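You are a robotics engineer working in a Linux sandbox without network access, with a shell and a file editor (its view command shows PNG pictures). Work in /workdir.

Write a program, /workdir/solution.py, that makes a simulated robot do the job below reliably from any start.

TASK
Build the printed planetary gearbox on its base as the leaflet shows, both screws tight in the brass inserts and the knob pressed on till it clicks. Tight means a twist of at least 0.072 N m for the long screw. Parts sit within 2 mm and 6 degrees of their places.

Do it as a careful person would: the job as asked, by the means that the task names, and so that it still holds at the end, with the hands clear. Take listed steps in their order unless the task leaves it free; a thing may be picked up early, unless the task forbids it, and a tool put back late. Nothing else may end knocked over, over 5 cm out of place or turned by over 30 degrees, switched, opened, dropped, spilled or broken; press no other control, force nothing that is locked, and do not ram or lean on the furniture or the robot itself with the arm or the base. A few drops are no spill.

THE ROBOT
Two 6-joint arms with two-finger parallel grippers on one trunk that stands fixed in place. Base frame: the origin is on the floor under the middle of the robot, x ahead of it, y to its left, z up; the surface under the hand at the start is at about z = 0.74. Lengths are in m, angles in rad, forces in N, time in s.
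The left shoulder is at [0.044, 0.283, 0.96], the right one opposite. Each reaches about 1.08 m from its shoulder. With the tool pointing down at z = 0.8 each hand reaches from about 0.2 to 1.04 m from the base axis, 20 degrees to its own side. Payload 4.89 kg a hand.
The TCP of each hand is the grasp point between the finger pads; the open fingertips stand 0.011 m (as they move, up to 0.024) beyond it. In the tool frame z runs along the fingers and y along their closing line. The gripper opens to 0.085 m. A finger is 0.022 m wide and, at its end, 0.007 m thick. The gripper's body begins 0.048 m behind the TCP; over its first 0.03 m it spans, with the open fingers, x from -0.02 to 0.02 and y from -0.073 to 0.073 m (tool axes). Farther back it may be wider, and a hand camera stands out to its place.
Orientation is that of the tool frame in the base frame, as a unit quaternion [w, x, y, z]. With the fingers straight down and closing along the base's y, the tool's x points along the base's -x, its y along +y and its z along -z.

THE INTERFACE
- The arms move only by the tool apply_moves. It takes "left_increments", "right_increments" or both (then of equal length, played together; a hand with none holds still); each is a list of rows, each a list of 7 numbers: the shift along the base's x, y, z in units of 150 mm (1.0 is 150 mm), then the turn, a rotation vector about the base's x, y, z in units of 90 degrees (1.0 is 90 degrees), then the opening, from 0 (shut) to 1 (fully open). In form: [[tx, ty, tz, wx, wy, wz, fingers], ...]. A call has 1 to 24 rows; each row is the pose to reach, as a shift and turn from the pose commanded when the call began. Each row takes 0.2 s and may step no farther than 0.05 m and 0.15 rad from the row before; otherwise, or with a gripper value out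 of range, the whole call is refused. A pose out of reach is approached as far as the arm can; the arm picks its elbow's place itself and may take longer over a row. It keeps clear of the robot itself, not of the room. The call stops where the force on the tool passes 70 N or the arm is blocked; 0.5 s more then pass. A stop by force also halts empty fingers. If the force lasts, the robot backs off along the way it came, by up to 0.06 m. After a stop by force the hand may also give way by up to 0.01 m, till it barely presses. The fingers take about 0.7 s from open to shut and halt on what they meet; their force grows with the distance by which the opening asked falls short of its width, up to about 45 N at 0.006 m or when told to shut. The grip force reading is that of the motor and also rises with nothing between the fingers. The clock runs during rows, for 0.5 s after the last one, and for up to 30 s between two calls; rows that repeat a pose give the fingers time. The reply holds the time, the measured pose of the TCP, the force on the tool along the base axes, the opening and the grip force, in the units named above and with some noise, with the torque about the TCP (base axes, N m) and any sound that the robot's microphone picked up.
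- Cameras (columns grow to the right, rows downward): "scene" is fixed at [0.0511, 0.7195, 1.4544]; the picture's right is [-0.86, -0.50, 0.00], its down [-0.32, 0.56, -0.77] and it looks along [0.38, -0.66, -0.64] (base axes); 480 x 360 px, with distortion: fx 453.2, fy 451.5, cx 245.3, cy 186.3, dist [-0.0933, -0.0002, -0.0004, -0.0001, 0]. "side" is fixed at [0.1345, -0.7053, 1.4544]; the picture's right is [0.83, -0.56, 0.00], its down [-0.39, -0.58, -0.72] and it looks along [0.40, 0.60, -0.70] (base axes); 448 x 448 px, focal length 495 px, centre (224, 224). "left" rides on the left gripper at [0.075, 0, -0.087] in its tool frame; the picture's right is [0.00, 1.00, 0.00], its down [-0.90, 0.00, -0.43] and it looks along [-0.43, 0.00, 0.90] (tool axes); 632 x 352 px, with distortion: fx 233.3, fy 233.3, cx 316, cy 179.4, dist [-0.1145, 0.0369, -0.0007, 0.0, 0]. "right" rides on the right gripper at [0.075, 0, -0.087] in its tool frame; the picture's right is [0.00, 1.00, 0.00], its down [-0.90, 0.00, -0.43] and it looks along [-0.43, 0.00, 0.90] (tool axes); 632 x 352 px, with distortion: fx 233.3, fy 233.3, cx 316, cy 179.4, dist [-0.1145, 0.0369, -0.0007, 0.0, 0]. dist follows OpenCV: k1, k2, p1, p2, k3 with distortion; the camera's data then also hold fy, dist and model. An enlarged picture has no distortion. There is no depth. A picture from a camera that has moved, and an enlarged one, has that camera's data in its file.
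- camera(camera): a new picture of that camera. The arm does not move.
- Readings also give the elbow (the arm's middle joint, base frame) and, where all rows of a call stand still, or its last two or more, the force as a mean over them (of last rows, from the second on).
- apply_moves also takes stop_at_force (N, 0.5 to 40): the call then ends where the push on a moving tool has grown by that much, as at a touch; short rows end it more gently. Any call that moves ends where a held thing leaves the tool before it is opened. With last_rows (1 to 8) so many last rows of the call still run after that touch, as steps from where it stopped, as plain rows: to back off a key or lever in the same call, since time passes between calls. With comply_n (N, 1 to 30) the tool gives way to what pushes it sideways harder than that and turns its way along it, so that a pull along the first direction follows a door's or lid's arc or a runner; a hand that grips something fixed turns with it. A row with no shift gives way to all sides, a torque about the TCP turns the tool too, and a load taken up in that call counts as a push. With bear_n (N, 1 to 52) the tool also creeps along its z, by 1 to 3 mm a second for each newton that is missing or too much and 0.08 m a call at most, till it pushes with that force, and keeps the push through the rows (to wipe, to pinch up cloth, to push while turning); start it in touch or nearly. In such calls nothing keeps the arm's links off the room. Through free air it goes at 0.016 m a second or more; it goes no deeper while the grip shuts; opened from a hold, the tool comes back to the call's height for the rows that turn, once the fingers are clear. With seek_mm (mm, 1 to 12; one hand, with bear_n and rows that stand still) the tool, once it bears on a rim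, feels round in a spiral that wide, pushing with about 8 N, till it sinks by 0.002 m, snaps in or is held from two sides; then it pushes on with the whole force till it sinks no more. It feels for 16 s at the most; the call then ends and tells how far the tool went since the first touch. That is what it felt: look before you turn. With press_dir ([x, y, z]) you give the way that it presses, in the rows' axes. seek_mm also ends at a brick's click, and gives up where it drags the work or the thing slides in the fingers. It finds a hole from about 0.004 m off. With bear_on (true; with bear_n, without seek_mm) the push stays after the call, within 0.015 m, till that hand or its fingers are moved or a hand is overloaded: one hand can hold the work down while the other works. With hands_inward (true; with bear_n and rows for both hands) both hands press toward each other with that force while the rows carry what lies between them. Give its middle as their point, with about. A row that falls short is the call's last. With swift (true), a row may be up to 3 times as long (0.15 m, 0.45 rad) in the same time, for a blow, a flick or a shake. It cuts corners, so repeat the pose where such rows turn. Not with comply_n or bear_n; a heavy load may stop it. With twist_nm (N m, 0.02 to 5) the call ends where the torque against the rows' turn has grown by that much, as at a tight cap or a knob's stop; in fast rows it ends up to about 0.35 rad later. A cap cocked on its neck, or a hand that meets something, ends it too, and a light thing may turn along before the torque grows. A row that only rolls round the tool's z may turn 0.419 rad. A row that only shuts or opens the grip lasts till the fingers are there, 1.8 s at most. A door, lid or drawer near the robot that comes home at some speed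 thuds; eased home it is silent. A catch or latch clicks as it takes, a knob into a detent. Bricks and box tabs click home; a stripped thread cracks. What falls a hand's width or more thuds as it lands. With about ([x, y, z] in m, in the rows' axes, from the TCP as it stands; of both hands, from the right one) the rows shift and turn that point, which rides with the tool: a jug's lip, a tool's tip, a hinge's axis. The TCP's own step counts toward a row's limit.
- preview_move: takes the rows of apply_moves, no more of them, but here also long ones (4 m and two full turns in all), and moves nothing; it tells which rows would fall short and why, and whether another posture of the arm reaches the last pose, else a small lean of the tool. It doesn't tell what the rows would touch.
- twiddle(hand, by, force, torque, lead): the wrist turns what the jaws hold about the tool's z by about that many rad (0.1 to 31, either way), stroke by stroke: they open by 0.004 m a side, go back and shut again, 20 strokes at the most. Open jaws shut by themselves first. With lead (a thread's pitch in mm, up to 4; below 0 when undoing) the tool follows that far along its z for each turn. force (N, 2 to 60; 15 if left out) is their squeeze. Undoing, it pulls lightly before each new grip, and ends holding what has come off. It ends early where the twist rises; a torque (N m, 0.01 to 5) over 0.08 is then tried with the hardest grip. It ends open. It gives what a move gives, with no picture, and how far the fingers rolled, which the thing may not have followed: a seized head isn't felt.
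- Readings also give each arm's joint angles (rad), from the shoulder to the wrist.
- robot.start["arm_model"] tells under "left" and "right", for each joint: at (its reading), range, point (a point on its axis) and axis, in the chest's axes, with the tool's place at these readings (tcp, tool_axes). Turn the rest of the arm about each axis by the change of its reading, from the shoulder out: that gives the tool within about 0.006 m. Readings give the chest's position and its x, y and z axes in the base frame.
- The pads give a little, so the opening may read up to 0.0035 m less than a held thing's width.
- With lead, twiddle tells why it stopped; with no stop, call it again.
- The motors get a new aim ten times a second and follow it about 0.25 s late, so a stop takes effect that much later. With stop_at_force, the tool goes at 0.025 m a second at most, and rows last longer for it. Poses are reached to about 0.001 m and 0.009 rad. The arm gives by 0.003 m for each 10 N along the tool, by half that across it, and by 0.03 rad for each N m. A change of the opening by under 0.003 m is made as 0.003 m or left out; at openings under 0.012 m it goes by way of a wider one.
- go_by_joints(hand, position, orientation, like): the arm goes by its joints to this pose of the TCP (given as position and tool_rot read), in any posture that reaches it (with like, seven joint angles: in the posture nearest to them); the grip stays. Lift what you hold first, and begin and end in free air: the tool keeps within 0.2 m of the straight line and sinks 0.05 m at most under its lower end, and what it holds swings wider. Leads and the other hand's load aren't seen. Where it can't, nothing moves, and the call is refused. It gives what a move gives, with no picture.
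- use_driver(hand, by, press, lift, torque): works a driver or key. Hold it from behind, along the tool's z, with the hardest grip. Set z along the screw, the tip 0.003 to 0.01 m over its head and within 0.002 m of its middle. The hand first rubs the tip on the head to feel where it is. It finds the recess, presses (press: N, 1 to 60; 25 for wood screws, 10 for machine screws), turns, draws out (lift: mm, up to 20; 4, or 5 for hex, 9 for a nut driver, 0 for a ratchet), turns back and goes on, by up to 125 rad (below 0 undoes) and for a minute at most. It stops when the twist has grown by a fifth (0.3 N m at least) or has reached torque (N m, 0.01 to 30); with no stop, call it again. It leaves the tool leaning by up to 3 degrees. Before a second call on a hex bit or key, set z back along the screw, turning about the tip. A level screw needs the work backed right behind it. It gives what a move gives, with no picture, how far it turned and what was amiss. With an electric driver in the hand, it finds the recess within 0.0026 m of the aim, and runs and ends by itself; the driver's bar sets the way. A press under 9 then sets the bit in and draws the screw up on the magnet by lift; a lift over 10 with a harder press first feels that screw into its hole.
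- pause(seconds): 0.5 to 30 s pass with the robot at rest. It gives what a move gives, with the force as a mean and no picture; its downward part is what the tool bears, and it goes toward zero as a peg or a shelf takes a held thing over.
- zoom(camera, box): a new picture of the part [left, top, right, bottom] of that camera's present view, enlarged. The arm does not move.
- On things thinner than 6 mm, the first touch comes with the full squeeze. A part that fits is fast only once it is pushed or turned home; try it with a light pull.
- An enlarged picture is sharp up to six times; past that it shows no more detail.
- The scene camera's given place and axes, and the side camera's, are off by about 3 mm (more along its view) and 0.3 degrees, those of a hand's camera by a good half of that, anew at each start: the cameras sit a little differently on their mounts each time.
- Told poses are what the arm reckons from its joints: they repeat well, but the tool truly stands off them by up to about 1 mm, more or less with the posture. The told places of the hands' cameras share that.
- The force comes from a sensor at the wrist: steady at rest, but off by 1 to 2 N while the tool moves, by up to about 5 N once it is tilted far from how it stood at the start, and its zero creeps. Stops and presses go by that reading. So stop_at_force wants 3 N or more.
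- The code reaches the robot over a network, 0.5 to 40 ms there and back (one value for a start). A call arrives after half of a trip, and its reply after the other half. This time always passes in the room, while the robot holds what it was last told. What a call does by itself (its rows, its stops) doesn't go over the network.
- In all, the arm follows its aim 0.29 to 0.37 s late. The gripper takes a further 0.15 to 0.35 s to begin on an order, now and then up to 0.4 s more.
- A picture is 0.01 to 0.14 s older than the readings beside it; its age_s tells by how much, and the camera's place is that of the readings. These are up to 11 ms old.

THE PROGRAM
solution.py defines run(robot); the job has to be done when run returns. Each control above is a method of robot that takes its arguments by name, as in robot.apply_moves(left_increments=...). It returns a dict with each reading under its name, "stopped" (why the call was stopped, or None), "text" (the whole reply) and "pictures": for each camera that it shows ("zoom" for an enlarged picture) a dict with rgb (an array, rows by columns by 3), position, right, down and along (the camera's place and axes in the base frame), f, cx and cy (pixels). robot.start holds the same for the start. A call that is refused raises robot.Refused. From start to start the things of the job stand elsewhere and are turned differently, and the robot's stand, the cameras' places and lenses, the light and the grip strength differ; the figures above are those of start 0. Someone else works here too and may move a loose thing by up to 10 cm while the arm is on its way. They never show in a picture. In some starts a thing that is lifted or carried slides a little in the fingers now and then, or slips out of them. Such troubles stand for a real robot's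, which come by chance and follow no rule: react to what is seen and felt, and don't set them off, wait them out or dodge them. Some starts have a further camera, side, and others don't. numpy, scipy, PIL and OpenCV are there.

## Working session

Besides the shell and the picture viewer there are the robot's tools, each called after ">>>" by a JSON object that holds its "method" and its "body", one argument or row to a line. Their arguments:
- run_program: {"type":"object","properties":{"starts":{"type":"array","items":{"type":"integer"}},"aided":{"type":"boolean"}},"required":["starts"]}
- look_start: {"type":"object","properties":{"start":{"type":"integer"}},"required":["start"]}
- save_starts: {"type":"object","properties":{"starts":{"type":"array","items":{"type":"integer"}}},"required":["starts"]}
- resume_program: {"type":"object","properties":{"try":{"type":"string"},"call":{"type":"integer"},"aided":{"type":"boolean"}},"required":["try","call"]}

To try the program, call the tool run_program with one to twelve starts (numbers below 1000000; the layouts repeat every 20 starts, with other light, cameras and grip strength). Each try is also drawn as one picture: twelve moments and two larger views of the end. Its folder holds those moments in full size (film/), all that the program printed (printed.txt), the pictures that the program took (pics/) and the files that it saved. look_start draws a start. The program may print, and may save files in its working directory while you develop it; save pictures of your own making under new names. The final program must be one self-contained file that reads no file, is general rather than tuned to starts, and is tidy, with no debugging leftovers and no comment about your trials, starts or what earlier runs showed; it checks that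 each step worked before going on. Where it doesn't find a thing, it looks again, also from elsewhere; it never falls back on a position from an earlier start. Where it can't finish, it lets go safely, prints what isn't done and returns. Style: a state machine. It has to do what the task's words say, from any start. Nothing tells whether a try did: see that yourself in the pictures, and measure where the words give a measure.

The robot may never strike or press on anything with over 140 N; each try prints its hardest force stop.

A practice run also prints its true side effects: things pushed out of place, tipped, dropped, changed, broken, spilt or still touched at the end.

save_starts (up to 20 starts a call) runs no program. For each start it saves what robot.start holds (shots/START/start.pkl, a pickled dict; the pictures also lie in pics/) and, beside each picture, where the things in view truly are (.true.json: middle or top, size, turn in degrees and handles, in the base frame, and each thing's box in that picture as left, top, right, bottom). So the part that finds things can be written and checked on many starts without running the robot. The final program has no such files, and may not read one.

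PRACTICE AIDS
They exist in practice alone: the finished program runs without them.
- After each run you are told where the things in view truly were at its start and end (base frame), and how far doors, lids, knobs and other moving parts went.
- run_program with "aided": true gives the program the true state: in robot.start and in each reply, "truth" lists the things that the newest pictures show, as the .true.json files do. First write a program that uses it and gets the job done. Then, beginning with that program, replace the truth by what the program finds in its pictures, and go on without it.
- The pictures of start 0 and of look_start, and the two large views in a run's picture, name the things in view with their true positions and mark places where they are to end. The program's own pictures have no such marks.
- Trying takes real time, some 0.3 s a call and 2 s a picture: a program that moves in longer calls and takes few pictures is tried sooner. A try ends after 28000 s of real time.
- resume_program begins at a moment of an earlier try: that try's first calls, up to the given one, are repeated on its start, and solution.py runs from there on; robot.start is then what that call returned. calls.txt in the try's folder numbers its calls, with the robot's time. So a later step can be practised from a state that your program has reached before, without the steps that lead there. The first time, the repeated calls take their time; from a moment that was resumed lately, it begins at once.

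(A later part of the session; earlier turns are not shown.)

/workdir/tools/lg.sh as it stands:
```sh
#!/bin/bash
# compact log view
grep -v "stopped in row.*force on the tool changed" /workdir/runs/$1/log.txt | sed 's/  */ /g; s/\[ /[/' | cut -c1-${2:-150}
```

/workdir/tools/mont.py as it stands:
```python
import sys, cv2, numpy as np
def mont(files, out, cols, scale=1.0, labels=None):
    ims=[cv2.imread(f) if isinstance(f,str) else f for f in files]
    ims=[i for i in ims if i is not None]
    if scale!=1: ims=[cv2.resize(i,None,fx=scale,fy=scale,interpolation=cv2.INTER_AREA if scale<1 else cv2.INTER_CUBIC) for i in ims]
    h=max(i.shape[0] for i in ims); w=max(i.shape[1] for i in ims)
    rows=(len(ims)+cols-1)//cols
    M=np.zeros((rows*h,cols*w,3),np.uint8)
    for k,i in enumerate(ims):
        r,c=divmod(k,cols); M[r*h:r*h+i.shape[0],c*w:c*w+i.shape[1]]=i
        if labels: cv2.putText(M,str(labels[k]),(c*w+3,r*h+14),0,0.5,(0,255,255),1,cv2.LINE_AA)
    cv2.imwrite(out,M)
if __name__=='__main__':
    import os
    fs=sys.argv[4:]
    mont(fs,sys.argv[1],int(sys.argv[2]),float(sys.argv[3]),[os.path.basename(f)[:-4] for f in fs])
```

```bash
cd /workdir; cat dev/wrap.py dev/dv.py; cat solution.py; ls runs | tail -30
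```

```text
"""dev wrapper: logs calls and fits, saves overlays and the state at every transition"""
import sys, os, time, pickle, traceback, io, copyreg
sys.path.insert(0,'/workdir/dev')
import dv; from dv import G, np, cv2, show, overlay, mont
class Proxy:
    def __init__(s,robot,n=0): s._r=robot; s.n=n; s.start=robot.start; s.Refused=robot.Refused; s.t=0
    def __getattr__(s,name):
        f=getattr(s._r,name)
        def call(**k):
            r=f(**k); s.n+=1; s.t=r.get('t',s.t)
            extra=[l for l in r['text'].split('\n') if l and not l.startswith(('t:','left','right','chest'))]
            extra=[l for l in extra if 'by as much as was asked' not in l]
            if name!='zoom' and extra: print('      #%d %s: %s'%(s.n,name,' | '.join(extra)[:400]))
            return r
        return call
KINDS={v.name:v for v in vars(G).values() if isinstance(v,G.Kind)}
class Pick(pickle.Pickler):
    def persistent_id(s,o):
        if isinstance(o,Proxy): return 'robot'
        if isinstance(o,G.Kind): return 'kind:'+o.name
        if isinstance(o,G.Room):
            if not hasattr(o,'_file'):
                o._file='room%d.pkl'%s.n; pickle.dump({k:v for k,v in vars(o).items()},open(o._file,'wb'))
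            return 'room:'+o._file
def unpick(path,robot):
    class U(pickle.Unpickler):
        def persistent_load(s,p):
            if p=='robot': return robot
            if p.startswith('kind:'): return KINDS[p[5:]]
            r=G.Room.__new__(G.Room); r.__dict__.update(pickle.load(open(os.path.join(os.path.dirname(path),p[5:]),'rb'))); del r._file; return r
    return U(open(path,'rb')).load()
def instrument(R,verbose=1):
    shots=[]; depth=[0]
    def logged(name,fn,get):
        def f(*a,**k):
            depth[0]+=1
            try: out=fn(*a,**k)
            finally: depth[0]-=1
            if depth[0]==0:
                shape,views,place=get(a,k); caller=sys._getframe(1).f_code.co_name
                d=(out[0][:3,3]-place[:3,3])*1e3
                print('    %-14s #%d %s share %.2f  moved %5.2f %5.2f %5.2f'%(caller,R.n,show(out[0]),out[1],*d))
                for v in views[-2:]:
                    im=overlay(v,shape,out[0],crop=250); cv2.putText(im,'%d %s %.2f'%(R.n,caller[:13],out[1]),(2,12),0,0.42,(0,255,255),1,cv2.LINE_AA); shots.append(im)
            return out
        return f
    def quiet(fn):
        def f(*a,**k):
            depth[0]+=1
            try: return fn(*a,**k)
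            finally: depth[0]-=1
        return f
    G.fit=logged('fit',G.fit,lambda a,k:(a[0],a[1],a[2]))
    G.locate=logged('locate',G.locate,lambda a,k:(k.get('shape') or (a[5] if len(a)>5 else a[0].shape),a[1],a[2]))
    G.calibrate=quiet(G.calibrate); G.Survey.measure=quiet(G.Survey.measure)
    play=G.Hand.play
    def logplay(s,poses,**o):
        ok=False
        try:
            ok=play(s,poses,**o); return ok
        finally:
            f=sys._getframe(1); names=[]
            while f and len(names)<2 and f.f_code.co_filename.endswith('_all.py'): names.append(f.f_code.co_name); f=f.f_back
            if verbose>1 or (verbose and (o or not ok or 'travel' not in names)) :
                e=(s.tool[:3,3]-poses[-1][:3,3])*1e3
                print('      %-20s #%d %s %s err %5.1f %5.1f %5.1f F %5.1f %5.1f %5.1f w %.1f %s'%('<'.join(names),R.n,s.name[0],show(s.tool@G.DOWN),*e,*s.force,s.width*1e3,'' if ok else 'STOP'))
    G.Hand.play=logplay
    return shots
def main(robot,resume=None,stop=None,verbose=1,hook=None):
    out=sys.stdout; sys.stdout=open('log.txt','w',buffering=1); err=''
    print(os.getcwd()); R=Proxy(robot); shots=instrument(R,verbose); t0=time.time(); c0=time.process_time()
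    if resume:
        state,B,R.n=unpick(resume,R)
    else: state,B='start',G.Builder(R)
    if hook: state=hook(B,state) or state
    for name,fn in list(vars(G.Builder).items()):
        if name in STATES:
            def mk(name,fn):
                def f(self):
                    if stop and stop(self,name): raise KeyboardInterrupt
                    with open('state%04d.pkl'%R.n,'wb') as fh:
                        p=Pick(fh); p.n=R.n; p.dump((name,self,R.n))
                    print('== %s [%s] call %d t=%.0f real %.0f'%(name,G.STEPS[min(self.index,len(G.STEPS)-1)].name,R.n,R.t,time.time()-t0))
                    out=fn(self)
                    if name in('start','calibrate'):
                        if name=='start':
                            for t in self.things(): print('   ',t.kind.name,show(t.place))
                        else: print('    mount',self.hand.name,self.hand.mount*1e3,show(self.base.place))
                    return out
                return f
            setattr(G.Builder,name,mk(name,fn))
    try: B.run(state)
    except KeyboardInterrupt: print('stopped as asked')
    except Exception as e: traceback.print_exc(file=sys.stdout); err=repr(e)[:150]
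    for k in range(0,len(shots),30): mont(shots[k:k+30],'fits%d.jpg'%(k//30),6)
    msg='END index %d calls %d real %.0f cpu %.0f %s'%(B.index,R.n,time.time()-t0,time.process_time()-c0,err)
    print(msg); sys.stdout=out; print(msg)
STATES={'recover','tighten','press','start','calibrate','choose','pick','carry','insert','release','check','finish'}
"""dev helpers: load source pieces, saved pictures, overlays"""
import sys, json, glob, os, pickle, types
import numpy as np, cv2
np.set_printoptions(precision=4,suppress=True,linewidth=200)
sys.path.insert(0,'/workdir/tools')
from mont import mont
def source(): return ''.join(open(f).read() for f in sorted(glob.glob('/workdir/src/*.py')))
def module():
    m=types.ModuleType('gearbox'); sys.modules['gearbox']=m
    open('/workdir/dev/_all.py','w').write(source()) if os.access('/workdir/dev',os.W_OK) and os.getcwd().startswith('/workdir') and 'runs' not in os.getcwd() else None
    exec(compile(source(),'/workdir/dev/_all.py','exec'),m.__dict__); return m
G=module()
calR=np.array([0.579,-1.584,0.988,-0.098,0.470,2.677,-0.245])*1e-3
calL=np.array([0.556,-1.687,1.339,-0.184,-0.639,0.894,3.38])*1e-3
def pic(path):
    d=json.load(open(path[:-4]+'.json')); d['rgb']=cv2.imread(path)[:,:,::-1].copy(); return d
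def load(path,cal=np.zeros(7),blinds=()):
    p=pic(path); return G.View(p,cal,blinds)
def overlay(view,shape,place,crop=None,k=2,im=None):
    im=cv2.resize(view.rgb[:,:,::-1],None,fx=k,fy=k,interpolation=cv2.INTER_CUBIC) if im is None else im
    pts,n,px,w=view.match(shape,place,1.8)
    uv=view.project(G.carry(place,pts)); e=np.abs(((uv-px)*n).sum(1))
    al=min(1.5,max(0.6,0.15e-3*view.scale(place[:3,3])))
    for p,ok in zip(uv,(w>0.4)&(e<al)):
        cv2.circle(im,tuple((((p+.5)*k-.5)*16).astype(int)),16,(0,255,0) if ok else (255,0,255),-1,cv2.LINE_AA,4)
    if crop and len(uv):
        c=((uv.min(0)+uv.max(0))/2*k).astype(int); h=int(max((uv.max(0)-uv.min(0)).max()*k*0.62,30))
        im=cv2.resize(cv2.getRectSubPix(im,(2*h,2*h),tuple(map(float,c))),(crop,crop),interpolation=cv2.INTER_AREA)
    elif crop: im=np.zeros((crop,crop,3),np.uint8)
    return im
def ortho(view,place,hx,hy,res,z=0):
    X,Y=np.meshgrid(np.arange(-hx,hx,res),-np.arange(-hy,hy,res))
    uv=view.project(G.carry(place,np.stack([X,Y,0*X+z],-1))).astype(np.float32)
    return cv2.remap(view.rgb,uv[...,0],uv[...,1],cv2.INTER_CUBIC)[:,:,::-1].copy()
def gridlines(im,hx,hy,res,every=0.01):
    for x in np.arange(-int(hx/every),int(hx/every)+1):
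        u=int(round((x*every+hx)/res)); cv2.line(im,(u,0),(u,6),(0,255,255)); cv2.putText(im,str(int(round(x*every*1000))),(u-8,18),0,0.3,(0,255,255))
    for y in np.arange(-int(hy/every),int(hy/every)+1):
        v=int(round((hy-y*every)/res)); cv2.line(im,(0,v),(6,v),(0,255,255)); cv2.putText(im,str(int(round(y*every*1000))),(8,v+3),0,0.3,(0,255,255))
    return im
def show(T): return '[%7.2f %7.2f %7.2f] yaw %6.1f tilt %4.1f'%(*(T[:3,3]*1e3),np.degrees(G.yaw_of(T)),np.degrees(G.tilt_of(T)))
def ray(v,uv): return G.unit(v.camera[:3,:3]@np.r_[(np.array(uv)-v.centre)/v.focal,1])
def tri(obs):
    A=np.zeros((3,3)); b=np.zeros(3)
    for v,uv in obs:
        d=ray(v,uv); M=np.eye(3)-np.outer(d,d); A+=M; b+=M@v.eye
    return np.linalg.solve(A,b)
def fitdims(build,dims,groups,free=(0,1,5),reaches=(6,4,2.5,2,1.8)):
    dims=np.array(dims,float)+0.0031; places=[p for _,p in groups]; nf=len(free); nd=len(dims)
    def mv(p,d):
        e=np.zeros(6); e[list(free)]=d*1e-3; return G.pose(p[:3,3]+e[:3],G.turn(e[3:])@p[:3,:3])
    for r in list(reaches)+[reaches[-1]]*4:
      for rep in range(2):
        sh=build(*dims); M=[]
        for (views,_),p in zip(groups,places):
            for v in views:
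                eye=G.carry(G.inverse(p),v.eye)
                keep=Shape_nohide(sh).edges(eye); vis=~sh.hides(keep[:,:3],eye)&v.shows(G.carry(p,keep[:,:3]))
                pts,n,px,w=v.match(sh,p,r); M.append((v,eye,vis,n,px,w))
        def res(x):
            s=Shape_nohide(build(*x[:nd])); o=[]; k=0
            for gi,((views,_),p) in enumerate(zip(groups,places)):
                q=mv(p,x[nd+nf*gi:nd+nf*gi+nf])
                for _ in views:
                    v,eye,vis,n,px,w=M[k]; k+=1
                    e=s.edges(eye)
                    if len(e)!=len(vis): return None
                    o.append(((v.project(G.carry(q,e[vis,:3]))-px)*n).sum(1))
            return np.concatenate(o)
        x=np.r_[dims,np.zeros(nf*len(groups))]; e0=res(x); J=[]
        for i in range(len(x)):
            for h in (1e-4,-1e-4):
                e=res(x+np.eye(len(x))[i]*h)
                if e is not None: break
            J.append((e-e0)/h)
        J=np.array(J).T; W=np.concatenate([m[5] for m in M]); d=np.zeros(len(x))
        for _ in range(4):
            w=W/(1+((e0+J@d)/(0.35*r))**2)**2
            d=-np.linalg.solve(J.T@(J*w[:,None])+0.5*np.eye(len(x)),J.T@(e0*w))
        x=x+d; dims=x[:nd]; places=[mv(p,x[nd+nf*i:nd+nf*i+nf]) for i,p in enumerate(places)]
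    return dims,places
def Shape_nohide(sh):
    s=G.Shape(); s.lines=sh.lines; s.sides=sh.sides; return s
import sys; sys.path.insert(0,'/workdir/dev')
import wrap
def run(robot):
    wrap.main(robot)
008_start0
009_start21
009_start22
009_start23
009_start25
009_start29
009_start30
009_start32
009_start35
009_start36
009_start38
010_start0
011_start0
012_start0
013_start0
014_start0
015_start0
016_start0
017_start0
017_start4
017_start7
017_start8
018_start0
018_start10
018_start11
018_start2
018_start4
018_start6
018_start7
018_start8
```

```bash
cd /workdir; tools/lg.sh 018_start8 220 | sed -n '/== tighten/,$p' | head -120
```

```text
== tighten [tightening screw 1] call 427 t=735 real 1192
 go<tighten #430 r [423.70 -29.10 903.00] yaw 0.3 tilt 0.5 err -0.4 0.1 0.2 F -0.7 0.8 0.4 w 16.6 
 tighten #431 [424.63 -29.91 769.73] yaw -70.4 tilt 0.1 share 0.65 moved 0.58 -0.72 0.96
 go<tighten #432 r [424.70 -30.40 863.70] yaw 0.3 tilt 0.5 err 0.1 -0.5 0.2 F 0.2 1.0 0.5 w 16.6 
 settle<tighten #433 r [424.20 -29.20 863.70] yaw 0.3 tilt 0.5 err -0.2 0.4 0.3 F 0.1 0.7 0.4 w 16.6 
 settle<tighten #434 r [424.90 -29.90 863.60] yaw 0.3 tilt 0.5 err 0.3 0.3 0.3 F -0.0 1.2 0.6 w 16.6 
 settle<tighten #435 r [424.40 -30.50 863.60] yaw 0.3 tilt 0.5 err 0.1 -0.2 0.4 F -0.2 0.8 0.6 w 16.6 
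 settle<tighten #436 r [424.60 -30.40 862.90] yaw 0.3 tilt 0.5 err 0.2 -0.5 -0.3 F -0.0 0.4 0.4 w 16.6 
 go<tighten #437 r [424.60 -30.50 855.20] yaw 0.3 tilt 0.4 err 0.2 -0.6 0.0 F -0.6 0.6 0.7 w 16.6 
 #438 twiddle: fingers rolled: 12.566 | strokes: 7
t: 808.0
left_position: [0.35, 0.6802, 1.1501]
left_tool_rot: [0.0, 0.0, 1.0, -0.001]
left_force: [0.4, -1.3, -0.4]
left_mean force: [0.5, -1.31, -0.63]
left_torque: [0.19, 0.08, -0.02]
left_width: 0.0851
left_finger_force: 0.1
left_joint angles: [-1.084, -0.298, 0.0, 1.803, 1.504, 1.571, -1.084]
left_elbow: [0.0078, 0.3059, 1.3659]
right_position: [0.4249, -0.03, 0.8536]
right_tool_rot: [0.004, 0.929, 0.37, -0.002]
right_force: [-0.6, 0.5, 0.9]
right_mean force: [-0.52, 0.58, 0.73]
right_torque: [-0.05, -0.09, 0.02]
right_width: 0.0148
right_finger_force: 0.0
right_joint angles: [0.567, 0.318, 0.0, 2.005, 2.314, 1.576, 2.951]
right_elbow: [0.1679, -0.3431, 1.3639]
chest position: [-0.0001, -0.0, 0.96]
chest axes: [[1.0, 0.0, 0.0], [0.0, 1.0, 0.0], [0.0, 0.0, 1.0]]
fingers rolled: 12.566
strokes: 7
 #439 twiddle: fingers rolled: 14.992 | strokes: 6
t: 870.0
left_position: [0.35, 0.6802, 1.1501]
left_tool_rot: [0.0, 0.0, 1.0, -0.001]
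left_force: [0.7, -1.2, -0.8]
left_mean force: [0.5, -1.26, -0.7]
left_torque: [0.19, 0.1, -0.02]
left_width: 0.0851
left_finger_force: 0.1
left_joint angles: [-1.084, -0.298, 0.0, 1.803, 1.504, 1.571, -1.084]
left_elbow: [0.0078, 0.3059, 1.3659]
right_position: [0.4248, -0.03, 0.8515]
right_tool_rot: [0.0, 0.742, 0.67, -0.004]
right_force: [-0.2, 0.6, 0.5]
right_mean force: [-0.08, 0.58, 0.5]
right_torque: [-0.06, -0.02, 0.0]
right_width: 0.0148
right_finger_force: 0.0
right_joint angles: [0.565, 0.319, 0.0, 2.007, 2.32, 1.571, 2.239]
right_elbow: [0.169, -0.3429, 1.3627]
chest position: [-0.0001, -0.0, 0.96]
chest axes: [[1.0, 0.0, 0.0], [0.0, 1.0, 0.0], [0.0, 0.0, 1.0]]
fingers rolled: 14.992
strokes: 6
 #440 twiddle: fingers rolled: 7.662 | strokes: 5 | stopped: it turns too hard, or the strokes slip, at about 0.10 N m
t: 918.6
left_position: [0.35, 0.6802, 1.1501]
left_tool_rot: [0.0, 0.0, 1.0, -0.001]
left_force: [0.3, -1.2, -0.3]
left_mean force: [0.44, -1.11, -0.61]
left_torque: [0.19, 0.06, -0.02]
left_width: 0.0851
left_finger_force: 0.1
left_joint angles: [-1.084, -0.298, 0.0, 1.803, 1.504, 1.571, -1.084]
left_elbow: [0.0078, 0.3059, 1.3659]
right_position: [0.4239, -0.0294, 0.8509]
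right_tool_rot: [0.0, 0.242, 0.97, -0.004]
right_force: [0.2, 0.4, 0.5]
right_mean force: [0.0, 0.28, 0.64]
right_torque: [-0.03, 0.01, 0.01]
right_width: 0.0148
right_finger_force: 0.0
right_joint angles: [0.569, 0.321, 0.0, 2.011, 2.327, 1.576, 1.058]
right_elbow: [0.1689, -0.3419, 1.363]
chest position: [-0.0001, -0.0, 0.96]
chest axes: [[1.0, 0.0, 0.0], [0.0, 1.0, 0.0], [0.0, 0.0, 1.0]]
fingers rolled: 7.662
strokes: 5
stopped: it turns too hard, or the strokes slip, at about 0.10 N m
 #441 twiddle: fingers rolled: 2.583 | strokes: 4 | stopped: it turns too hard, or the strokes slip, at about 0.10 N m
t: 947.3
left_position: [0.35, 0.6802, 1.1501]
left_tool_rot: [0.0, 0.0, 1.0, -0.001]
left_force: [0.4, -1.1, -0.5]
left_mean force: [0.34, -1.04, -0.37]
left_torque: [0.17, 0.05, -0.01]
left_width: 0.0851
left_finger_force: 0.1
left_joint angles: [-1.084, -0.298, 0.0, 1.803, 1.504, 1.571, -1.084]
left_elbow: [0.0078, 0.3059, 1.3659]
right_position: [0.4242, -0.0299, 0.8504]
right_tool_rot: [-0.001, 0.262, 0.965, -0.005]
right_force: [0.2, 0.6, 0.8]
right_mean force: [0.22, 0.59, 0.72]
right_torque: [-0.07, 0.03, 0.0]
right_width: 0.0148
right_finger_force: 0.1
right_joint angles: [0.569, 0.323, 0.0, 2.005, 2.32, 1.576, 1.096]
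right_elbow: [0.17, -0.3412, 1.3631]
chest position: [-0.0001, -0.0, 0.96]
chest axes: [[1.0, 0.0, 0.0], [0.0, 1.0, 0.0], [0.0, 0.0, 1.0]]
fingers rolled: 2.583
strokes: 4
stopped: it turns too hard, or the strokes slip, at about 0.10 N m
 go<tighten #442 r [424.20 -29.80 910.40] yaw -30.4 tilt 0.6 err 0.0 0.1 -0.0 F -0.1 0.4 0.5 w 19.6 
 tighten #443 [422.89 -29.07 768.94] yaw -70.4 tilt 0.1 share 0.52 moved -1.16 0.12 0.17
== choose [tightening screw 2] call 443 t=949 real 1802
== tighten [tightening screw 2] call 443 t=949 real 1802
 go<tighten #446 r [471.80 13.40 902.90] yaw -0.0 tilt 0.3 err 0.5 -0.1 0.1 F -0.4 1.0 0.2 w 16.6 
 tighten #447 [471.01 13.23 769.91] yaw -70.4 tilt 0.1 share 0.71 moved -0.27 -0.24 1.14
 go<tighten #448 r [471.20 13.50 863.50] yaw -0.0 tilt 0.3 err 0.2 0.3 -0.2 F 0.3 1.0 0.5 w 16.6 
 go<tighten #449 r [471.50 13.40 855.50] yaw -0.0 tilt 0.3 err 0.5 0.2 -0.2 F 0.5 0.7 1.2 w 16.6 
 #450 twiddle: fingers rolled: 14.678 | strokes: 7
t: 1024.8
left_position: [0.35, 0.6802, 1.1501]
left_tool_rot: [0.0, 0.0, 1.0, -0.001]
left_force: [0.2, -1.0, -0.4]
```

```bash
cd /workdir; tools/lg.sh 018_start2 220 | sed -n '/== tighten/,$p' | head -120; ls runs/018_start2 runs/018_start2/film | grep -v state
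```

```text
== tighten [tightening screw 1] call 458 t=778 real 1110
 go<tighten #461 r [410.50 -89.10 903.10] yaw -0.1 tilt 0.4 err 0.3 -0.5 0.3 F -2.2 -1.2 -0.1 w 16.7 
 tighten #462 [411.28 -89.26 769.37] yaw -60.9 tilt 0.1 share 0.47 moved 1.10 -0.70 0.59
 go<tighten #463 r [411.10 -89.70 863.40] yaw -0.1 tilt 0.4 err -0.2 -0.4 0.2 F -1.3 -1.7 0.1 w 16.7 
 settle<tighten #464 r [411.10 -89.80 863.20] yaw -0.1 tilt 0.4 err -0.4 -0.8 0.2 F -2.0 -1.6 0.6 w 16.7 
 settle<tighten #465 r [411.70 -89.30 863.10] yaw -0.1 tilt 0.4 err 0.0 -0.5 0.1 F -1.8 -1.6 0.3 w 16.7 
 go<tighten #466 r [411.70 -89.30 855.20] yaw -0.1 tilt 0.5 err 0.0 -0.5 0.2 F -1.7 -1.4 0.4 w 16.7 
 #467 twiddle: fingers rolled: 14.992 | strokes: 7
t: 852.9
left_position: [0.35, 0.6798, 1.1499]
left_tool_rot: [0.0, 0.0, 1.0, -0.001]
left_force: [0.1, -0.7, 0.4]
left_mean force: [0.17, -0.72, 0.34]
left_torque: [0.11, 0.03, -0.02]
left_width: 0.0851
left_finger_force: 0.1
left_joint angles: [-1.082, -0.3, 0.0, 1.803, 1.503, 1.569, -1.082]
left_elbow: [0.0069, 0.306, 1.3661]
right_position: [0.4122, -0.0891, 0.8536]
right_tool_rot: [-0.002, -0.344, 0.939, 0.001]
right_force: [-1.5, -1.1, -0.2]
right_mean force: [-1.29, -1.12, -0.14]
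right_torque: [0.17, -0.22, -0.02]
right_width: 0.0144
right_finger_force: 0.0
right_joint angles: [0.471, 0.215, 0.0, 2.15, 2.36, 1.569, -0.229]
right_elbow: [0.137, -0.373, 1.375]
chest position: [0.0, 0.0001, 0.96]
chest axes: [[1.0, 0.0, 0.0], [0.0, 1.0, 0.0], [0.0, 0.0, 1.0]]
fingers rolled: 14.992
strokes: 7
 #468 twiddle: fingers rolled: 14.992 | strokes: 6
t: 907.8
left_position: [0.35, 0.6798, 1.1499]
left_tool_rot: [0.0, 0.0, 1.0, -0.001]
left_force: [0.1, -0.5, 0.4]
left_mean force: [0.02, -0.54, 0.24]
left_torque: [0.08, 0.03, -0.02]
left_width: 0.0851
left_finger_force: 0.1
left_joint angles: [-1.082, -0.3, 0.0, 1.803, 1.503, 1.569, -1.082]
left_elbow: [0.0069, 0.306, 1.3661]
right_position: [0.4116, -0.0895, 0.8511]
right_tool_rot: [-0.005, 0.759, 0.651, 0.001]
right_force: [-1.8, -1.3, -0.1]
right_mean force: [-1.68, -1.37, 0.05]
right_torque: [0.19, -0.26, 0.0]
right_width: 0.0144
right_finger_force: 0.1
right_joint angles: [0.468, 0.215, 0.0, 2.159, 2.374, 1.56, 2.192]
right_elbow: [0.138, -0.373, 1.3749]
chest position: [0.0, 0.0001, 0.96]
chest axes: [[1.0, 0.0, 0.0], [0.0, 1.0, 0.0], [0.0, 0.0, 1.0]]
fingers rolled: 14.992
strokes: 6
 #469 twiddle: fingers rolled: 6.929 | strokes: 5 | stopped: it turns too hard, or the strokes slip, at about 0.14 N m
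t: 956.9
left_position: [0.35, 0.6798, 1.1499]
left_tool_rot: [0.0, 0.0, 1.0, -0.001]
left_force: [0.0, -0.5, 0.4]
left_mean force: [0.12, -0.46, 0.27]
left_torque: [0.05, 0.02, -0.02]
left_width: 0.0851
left_finger_force: 0.0
left_joint angles: [-1.082, -0.3, 0.0, 1.803, 1.503, 1.569, -1.082]
left_elbow: [0.0069, 0.306, 1.3661]
right_position: [0.411, -0.0892, 0.8504]
right_tool_rot: [-0.002, -0.108, 0.994, 0.005]
right_force: [-1.7, -1.2, -0.2]
right_mean force: [-1.63, -1.32, 0.01]
right_torque: [0.18, -0.27, -0.01]
right_width: 0.0144
right_finger_force: 0.0
right_joint angles: [0.468, 0.215, 0.0, 2.161, 2.377, 1.559, 0.251]
right_elbow: [0.138, -0.373, 1.3749]
chest position: [0.0, 0.0001, 0.96]
chest axes: [[1.0, 0.0, 0.0], [0.0, 1.0, 0.0], [0.0, 0.0, 1.0]]
fingers rolled: 6.929
strokes: 5
stopped: it turns too hard, or the strokes slip, at about 0.14 N m
 #470 twiddle: fingers rolled: 2.566 | strokes: 4 | stopped: it turns too hard, or the strokes slip, at about 0.13 N m
t: 985.7
left_position: [0.35, 0.6798, 1.1499]
left_tool_rot: [0.0, 0.0, 1.0, -0.001]
left_force: [0.2, -0.4, 0.3]
left_mean force: [0.33, -0.48, 0.26]
left_torque: [0.04, 0.05, -0.03]
left_width: 0.0851
left_finger_force: 0.0
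left_joint angles: [-1.082, -0.3, 0.0, 1.803, 1.503, 1.569, -1.082]
left_elbow: [0.0069, 0.306, 1.3661]
right_position: [0.4106, -0.0892, 0.8505]
right_tool_rot: [-0.002, -0.163, 0.987, 0.004]
right_force: [-1.2, -1.2, 0.0]
right_mean force: [-1.39, -1.37, 0.01]
right_torque: [0.19, -0.18, 0.0]
right_width: 0.0148
right_finger_force: 0.0
right_joint angles: [0.469, 0.215, 0.0, 2.161, 2.374, 1.562, 0.141]
right_elbow: [0.138, -0.373, 1.3749]
chest position: [0.0, 0.0001, 0.96]
chest axes: [[1.0, 0.0, 0.0], [0.0, 1.0, 0.0], [0.0, 0.0, 1.0]]
fingers rolled: 2.566
strokes: 4
stopped: it turns too hard, or the strokes slip, at about 0.13 N m
 go<tighten #471 r [410.50 -89.40 910.80] yaw 18.8 tilt 0.5 err -0.1 -0.2 0.3 F -1.4 -1.0 -0.2 w 19.6 
 tighten #472 [408.91 -90.23 769.09] yaw -60.9 tilt 0.2 share 0.47 moved -1.26 -1.67 0.32
== choose [tightening screw 2] call 472 t=988 real 1938
== tighten [tightening screw 2] call 472 t=988 real 1938
 go<tighten #475 r [456.00 -44.20 903.00] yaw 0.1 tilt 0.2 err 0.1 0.0 0.2 F -1.6 -1.2 -0.4 w 16.7 
 tighten #476 [455.44 -44.17 769.20] yaw -60.9 tilt 0.1 share 0.70 moved -0.42 0.08 0.43
 go<tighten #477 r [455.30 -44.80 863.40] yaw 0.1 tilt 0.2 err -0.1 -0.6 0.4 F -0.9 -1.2 -0.5 w 16.7 
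 settle<tighten #478 r [455.30 -43.40 862.80] yaw 0.1 tilt 0.2 err -0.1 0.4 0.1 F -1.0 -1.6 -0.1 w 16.7 
 settle<tighten #479 r [455.70 -44.30 862.50] yaw 0.1 tilt 0.2 err 0.2 0.0 -0.3 F -1.5 -1.5 0.6 w 16.7 
 go<tighten #480 r [455.30 -44.40 855.00] yaw 0.1 tilt 0.2 err -0.2 -0.1 0.2 F -1.2 -1.3 0.7 w 16.7 
 #481 twiddle: fingers rolled: 12.514 | strokes: 7
t: 1065.5
left_position: [0.35, 0.6798, 1.1499]
left_tool_rot: [0.0, 0.0, 1.0, -0.001]
left_force: [0.4, -0.5, 0.3]
runs/018_start2:
calls.txt
film
film.png
fits0.jpg
fits1.jpg
fits2.jpg
fits3.jpg
fits4.jpg
log.txt
pics
printed.txt
room19.pkl
room209.pkl
solution.py

runs/018_start2/film:
00_0s.png
01_65s.png
02_91s.png
03_148s.png
04_208s.png
05_293s.png
06_366s.png
07_508s.png
08_702s.png
09_957s.png
10_1126s.png
11_1303s.png
```

```bash
cd /workdir; for s in 2 8; do tools/lg.sh 018_start$s 200 | sed -n '/== tighten \[tightening screw 2/,$p' | grep -v "^left_\|^right_\|^chest\|^t:\|^fingers\|^strokes\|^stopped" ; cat runs/018_start$s/printed.txt | tail -30; done
```

```text
== tighten [tightening screw 2] call 472 t=988 real 1938
 go<tighten #475 r [456.00 -44.20 903.00] yaw 0.1 tilt 0.2 err 0.1 0.0 0.2 F -1.6 -1.2 -0.4 w 16.7 
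 tighten #476 [455.44 -44.17 769.20] yaw -60.9 tilt 0.1 share 0.70 moved -0.42 0.08 0.43
 go<tighten #477 r [455.30 -44.80 863.40] yaw 0.1 tilt 0.2 err -0.1 -0.6 0.4 F -0.9 -1.2 -0.5 w 16.7 
 settle<tighten #478 r [455.30 -43.40 862.80] yaw 0.1 tilt 0.2 err -0.1 0.4 0.1 F -1.0 -1.6 -0.1 w 16.7 
 settle<tighten #479 r [455.70 -44.30 862.50] yaw 0.1 tilt 0.2 err 0.2 0.0 -0.3 F -1.5 -1.5 0.6 w 16.7 
 go<tighten #480 r [455.30 -44.40 855.00] yaw 0.1 tilt 0.2 err -0.2 -0.1 0.2 F -1.2 -1.3 0.7 w 16.7 
 #481 twiddle: fingers rolled: 12.514 | strokes: 7
 #482 twiddle: fingers rolled: 12.566 | strokes: 7
 #483 twiddle: fingers rolled: 11.153 | strokes: 6
 #484 twiddle: fingers rolled: 14.992 | strokes: 6
 go<tighten #485 r [457.90 -43.30 910.60] yaw -5.6 tilt 1.1 err 0.0 0.0 0.1 F -1.2 -1.1 1.0 w 19.6 
 tighten #486 [455.81 -43.65 769.42] yaw -60.9 tilt 0.2 share 0.44 moved -0.05 0.60 0.65
== choose [the knob] call 486 t=1258 real 2699
== pick [the knob] call 486 t=1258 real 2699
 pick #490 [570.64 -132.13 739.70] yaw -0.0 tilt 2.8 share 0.60 moved -0.22 -0.88 2.05
 go<pick #491 r [569.70 -131.90 787.90] yaw 14.9 tilt 0.4 err -0.3 0.6 -0.2 F -0.6 -1.3 1.2 w 42.4 
 settle<pick #492 r [569.30 -132.80 787.90] yaw 14.9 tilt 0.4 err -0.8 0.2 -0.3 F -0.7 -1.6 1.1 w 42.4 
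 settle<pick #493 r [570.20 -132.40 788.50] yaw 14.9 tilt 0.4 err -0.3 0.4 0.2 F -1.2 -1.1 0.7 w 42.4 
 go<pick #494 r [570.30 -132.40 773.40] yaw 14.9 tilt 0.4 err -0.2 0.4 -0.1 F -1.2 -1.5 1.2 w 42.4 
 set_fingers<pick #495 r [570.30 -132.40 773.40] yaw 14.9 tilt 0.4 err -0.2 0.4 -0.1 F -1.3 -1.5 1.2 w 33.3 
 go<pick #496 r [569.90 -132.10 813.20] yaw 14.9 tilt 0.4 err -0.6 0.7 -0.3 F -1.4 -1.1 0.3 w 33.3 
 go<pick #497 r [569.90 -132.20 848.20] yaw 14.9 tilt 0.4 err -0.6 0.6 -0.3 F -1.6 -1.2 0.6 w 33.3 
 measure_grasp #498 [569.76 -132.28 814.46] yaw -0.0 tilt 0.3 share 0.64 moved 0.19 -0.02 -0.01
== carry [the knob] call 498 t=1276 real 2718
 measure_grasp #500 [441.77 -64.54 888.89] yaw -0.6 tilt 0.2 share 0.60 moved 0.44 -0.00 0.03
 measure_stack #501 [435.35 -66.56 739.80] yaw 88.5 tilt 0.1 share 0.63 moved 2.34 -0.15 0.02
== insert [the knob] call 501 t=1279 real 2723
 go<insert #502 r [434.70 -66.10 880.50] yaw 13.4 tilt 0.5 err -0.4 0.2 -0.0 F -0.6 -1.3 0.8 w 33.3 
 settle<insert #503 r [434.70 -66.00 880.40] yaw 13.4 tilt 0.5 err -0.6 0.5 -0.1 F -0.3 -1.7 1.2 w 33.3 
 settle<insert #504 r [435.10 -66.60 880.90] yaw 13.4 tilt 0.5 err -0.4 0.2 0.3 F -0.9 -1.8 0.7 w 33.3 
 go<insert #505 r [435.40 -66.60 868.50] yaw 13.4 tilt 0.5 err -0.1 0.2 7.9 F -1.3 -1.8 2.6 w 33.3 STOP
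 left 3.00
 #506 apply_moves: heard: snap
 insert #506 r [436.90 -65.70 860.60] yaw 13.4 tilt 0.9 err 1.4 1.1 -7.9 F -3.2 -2.6 27.1 w 33.3 
 left -4.90
 go<insert #507 r [436.50 -66.10 860.80] yaw 13.4 tilt 0.9 err -0.4 -0.4 0.2 F -0.1 -0.1 12.7 w 33.3 
== release [the knob] call 507 t=1292 real 2769
 set_fingers<release #508 r [436.40 -66.20 861.00] yaw 13.3 tilt 0.9 err -0.5 -0.5 0.4 F -1.4 -1.1 1.4 w 38.8 
 go<release #509 r [435.50 -66.90 885.50] yaw 13.3 tilt 0.5 err -1.4 -1.2 -5.1 F -1.4 -1.5 0.6 w 38.8 
 go<release #510 r [435.60 -67.00 915.90] yaw 13.3 tilt 0.6 err 0.1 -0.1 0.4 F -1.2 -1.4 1.0 w 38.8 
== check [the knob] call 510 t=1297 real 2778
 check #511 [435.24 -66.61 833.27] yaw -1.5 tilt 0.3 share 0.40 moved -0.12 -0.06 1.48
== choose [the knob] call 511 t=1297 real 2779
== finish [the knob] call 511 t=1297 real 2779
 go<park #512 r [349.50 -679.90 1150.20] yaw 0.2 tilt 0.2 err -0.5 0.1 0.2 F -0.9 -1.8 0.8 w 38.8 
END index 21 calls 512 real 2783 cpu 72 
END index 21 calls 512 real 2783 cpu 72 
== tighten [tightening screw 2] call 443 t=949 real 1802
 go<tighten #446 r [471.80 13.40 902.90] yaw -0.0 tilt 0.3 err 0.5 -0.1 0.1 F -0.4 1.0 0.2 w 16.6 
 tighten #447 [471.01 13.23 769.91] yaw -70.4 tilt 0.1 share 0.71 moved -0.27 -0.24 1.14
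 go<tighten #448 r [471.20 13.50 863.50] yaw -0.0 tilt 0.3 err 0.2 0.3 -0.2 F 0.3 1.0 0.5 w 16.6 
 go<tighten #449 r [471.50 13.40 855.50] yaw -0.0 tilt 0.3 err 0.5 0.2 -0.2 F 0.5 0.7 1.2 w 16.6 
 #450 twiddle: fingers rolled: 14.678 | strokes: 7
 #451 twiddle: fingers rolled: 14.992 | strokes: 6
 #452 twiddle: fingers rolled: 11.222 | strokes: 8
 #453 twiddle: fingers rolled: 2.775 | strokes: 4 | stopped: it turns too hard, or the strokes slip, at about 0.11 N m
 go<tighten #454 r [472.80 13.20 910.20] yaw -24.4 tilt 0.7 err 0.0 -0.4 0.2 F -0.1 0.9 0.4 w 19.6 
 tighten #455 [471.29 14.05 769.61] yaw -70.4 tilt 0.1 share 0.42 moved 0.01 0.59 0.84
== choose [the knob] call 455 t=1189 real 2401
== pick [the knob] call 455 t=1189 real 2402
 pick #459 [309.07 -19.64 739.58] yaw -0.0 tilt 3.6 share 0.57 moved 2.45 0.86 1.75
 go<pick #460 r [308.70 -19.20 788.30] yaw 14.6 tilt 0.2 err 0.5 -0.0 0.4 F 0.1 1.0 0.9 w 41.4 
 settle<pick #461 r [307.70 -18.70 788.40] yaw 14.6 tilt 0.2 err -0.1 0.5 0.7 F -0.2 0.6 0.6 w 41.4 
 settle<pick #462 r [308.60 -19.40 787.40] yaw 14.6 tilt 0.2 err 0.6 0.1 0.0 F 0.0 0.4 0.7 w 41.4 
 go<pick #463 r [308.30 -19.50 773.70] yaw 14.6 tilt 0.2 err 0.3 -0.0 0.3 F 0.3 0.7 0.5 w 41.4 
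 set_fingers<pick #464 r [308.30 -19.50 773.70] yaw 14.6 tilt 0.2 err 0.3 -0.0 0.3 F 0.3 0.6 0.5 w 33.7 
 go<pick #465 r [308.30 -19.60 813.20] yaw 14.6 tilt 0.2 err 0.3 -0.1 -0.2 F -0.4 0.8 0.2 w 33.7 
 go<pick #466 r [308.00 -19.60 848.50] yaw 14.6 tilt 0.2 err -0.0 -0.1 0.1 F -0.5 0.3 0.5 w 33.7 
 measure_grasp #467 [308.64 -19.71 814.57] yaw -0.0 tilt 0.6 share 0.66 moved 0.68 -0.05 0.21
== carry [the knob] call 467 t=1207 real 2426
 measure_grasp #469 [456.21 -4.69 888.76] yaw 4.0 tilt 0.4 share 0.61 moved -0.35 0.36 0.00
 measure_stack #470 [449.18 -7.50 739.80] yaw 86.8 tilt 0.1 share 0.66 moved 1.51 0.36 0.03
== insert [the knob] call 470 t=1210 real 2432
 go<insert #471 r [448.90 -8.10 881.50] yaw 18.6 tilt 0.8 err -0.1 -0.0 0.8 F 0.7 0.7 0.4 w 33.7 
 go<insert #472 r [448.90 -8.30 868.60] yaw 18.6 tilt 0.7 err -0.1 -0.2 7.9 F 0.2 1.0 1.8 w 33.7 STOP
 left 2.87
 #473 apply_moves: heard: snap
 insert #473 r [450.60 -7.00 851.10] yaw 18.5 tilt 0.8 err 1.6 1.1 -17.5 F -0.7 -0.5 23.0 w 33.3 
 left -14.63
 go<insert #474 r [450.10 -7.30 851.20] yaw 18.6 tilt 0.7 err -0.5 -0.3 0.1 F 1.2 1.2 9.6 w 33.3 
== release [the knob] call 474 t=1220 real 2486
 set_fingers<release #475 r [450.10 -7.20 851.40] yaw 18.5 tilt 0.8 err -0.5 -0.2 0.3 F -0.4 0.7 1.0 w 38.9 
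 go<release #476 r [448.80 -7.90 877.10] yaw 18.5 tilt 0.4 err -1.8 -0.9 -4.0 F -0.1 0.8 0.4 w 38.9 
 go<release #477 r [448.90 -8.00 907.60] yaw 18.5 tilt 0.4 err 0.1 -0.1 0.5 F -0.3 1.0 0.8 w 38.9 
== check [the knob] call 477 t=1225 real 2498
 check #478 [449.05 -7.47 833.50] yaw 4.3 tilt 0.3 share 0.47 moved -0.13 0.03 1.70
== choose [the knob] call 478 t=1225 real 2500
== finish [the knob] call 478 t=1225 real 2500
 go<park #480 r [350.30 -679.70 1150.50] yaw 0.1 tilt 0.3 err 0.3 0.3 0.5 F -0.4 0.3 0.6 w 38.9 
END index 21 calls 480 real 2506 cpu 77 
END index 21 calls 480 real 2506 cpu 77 
```

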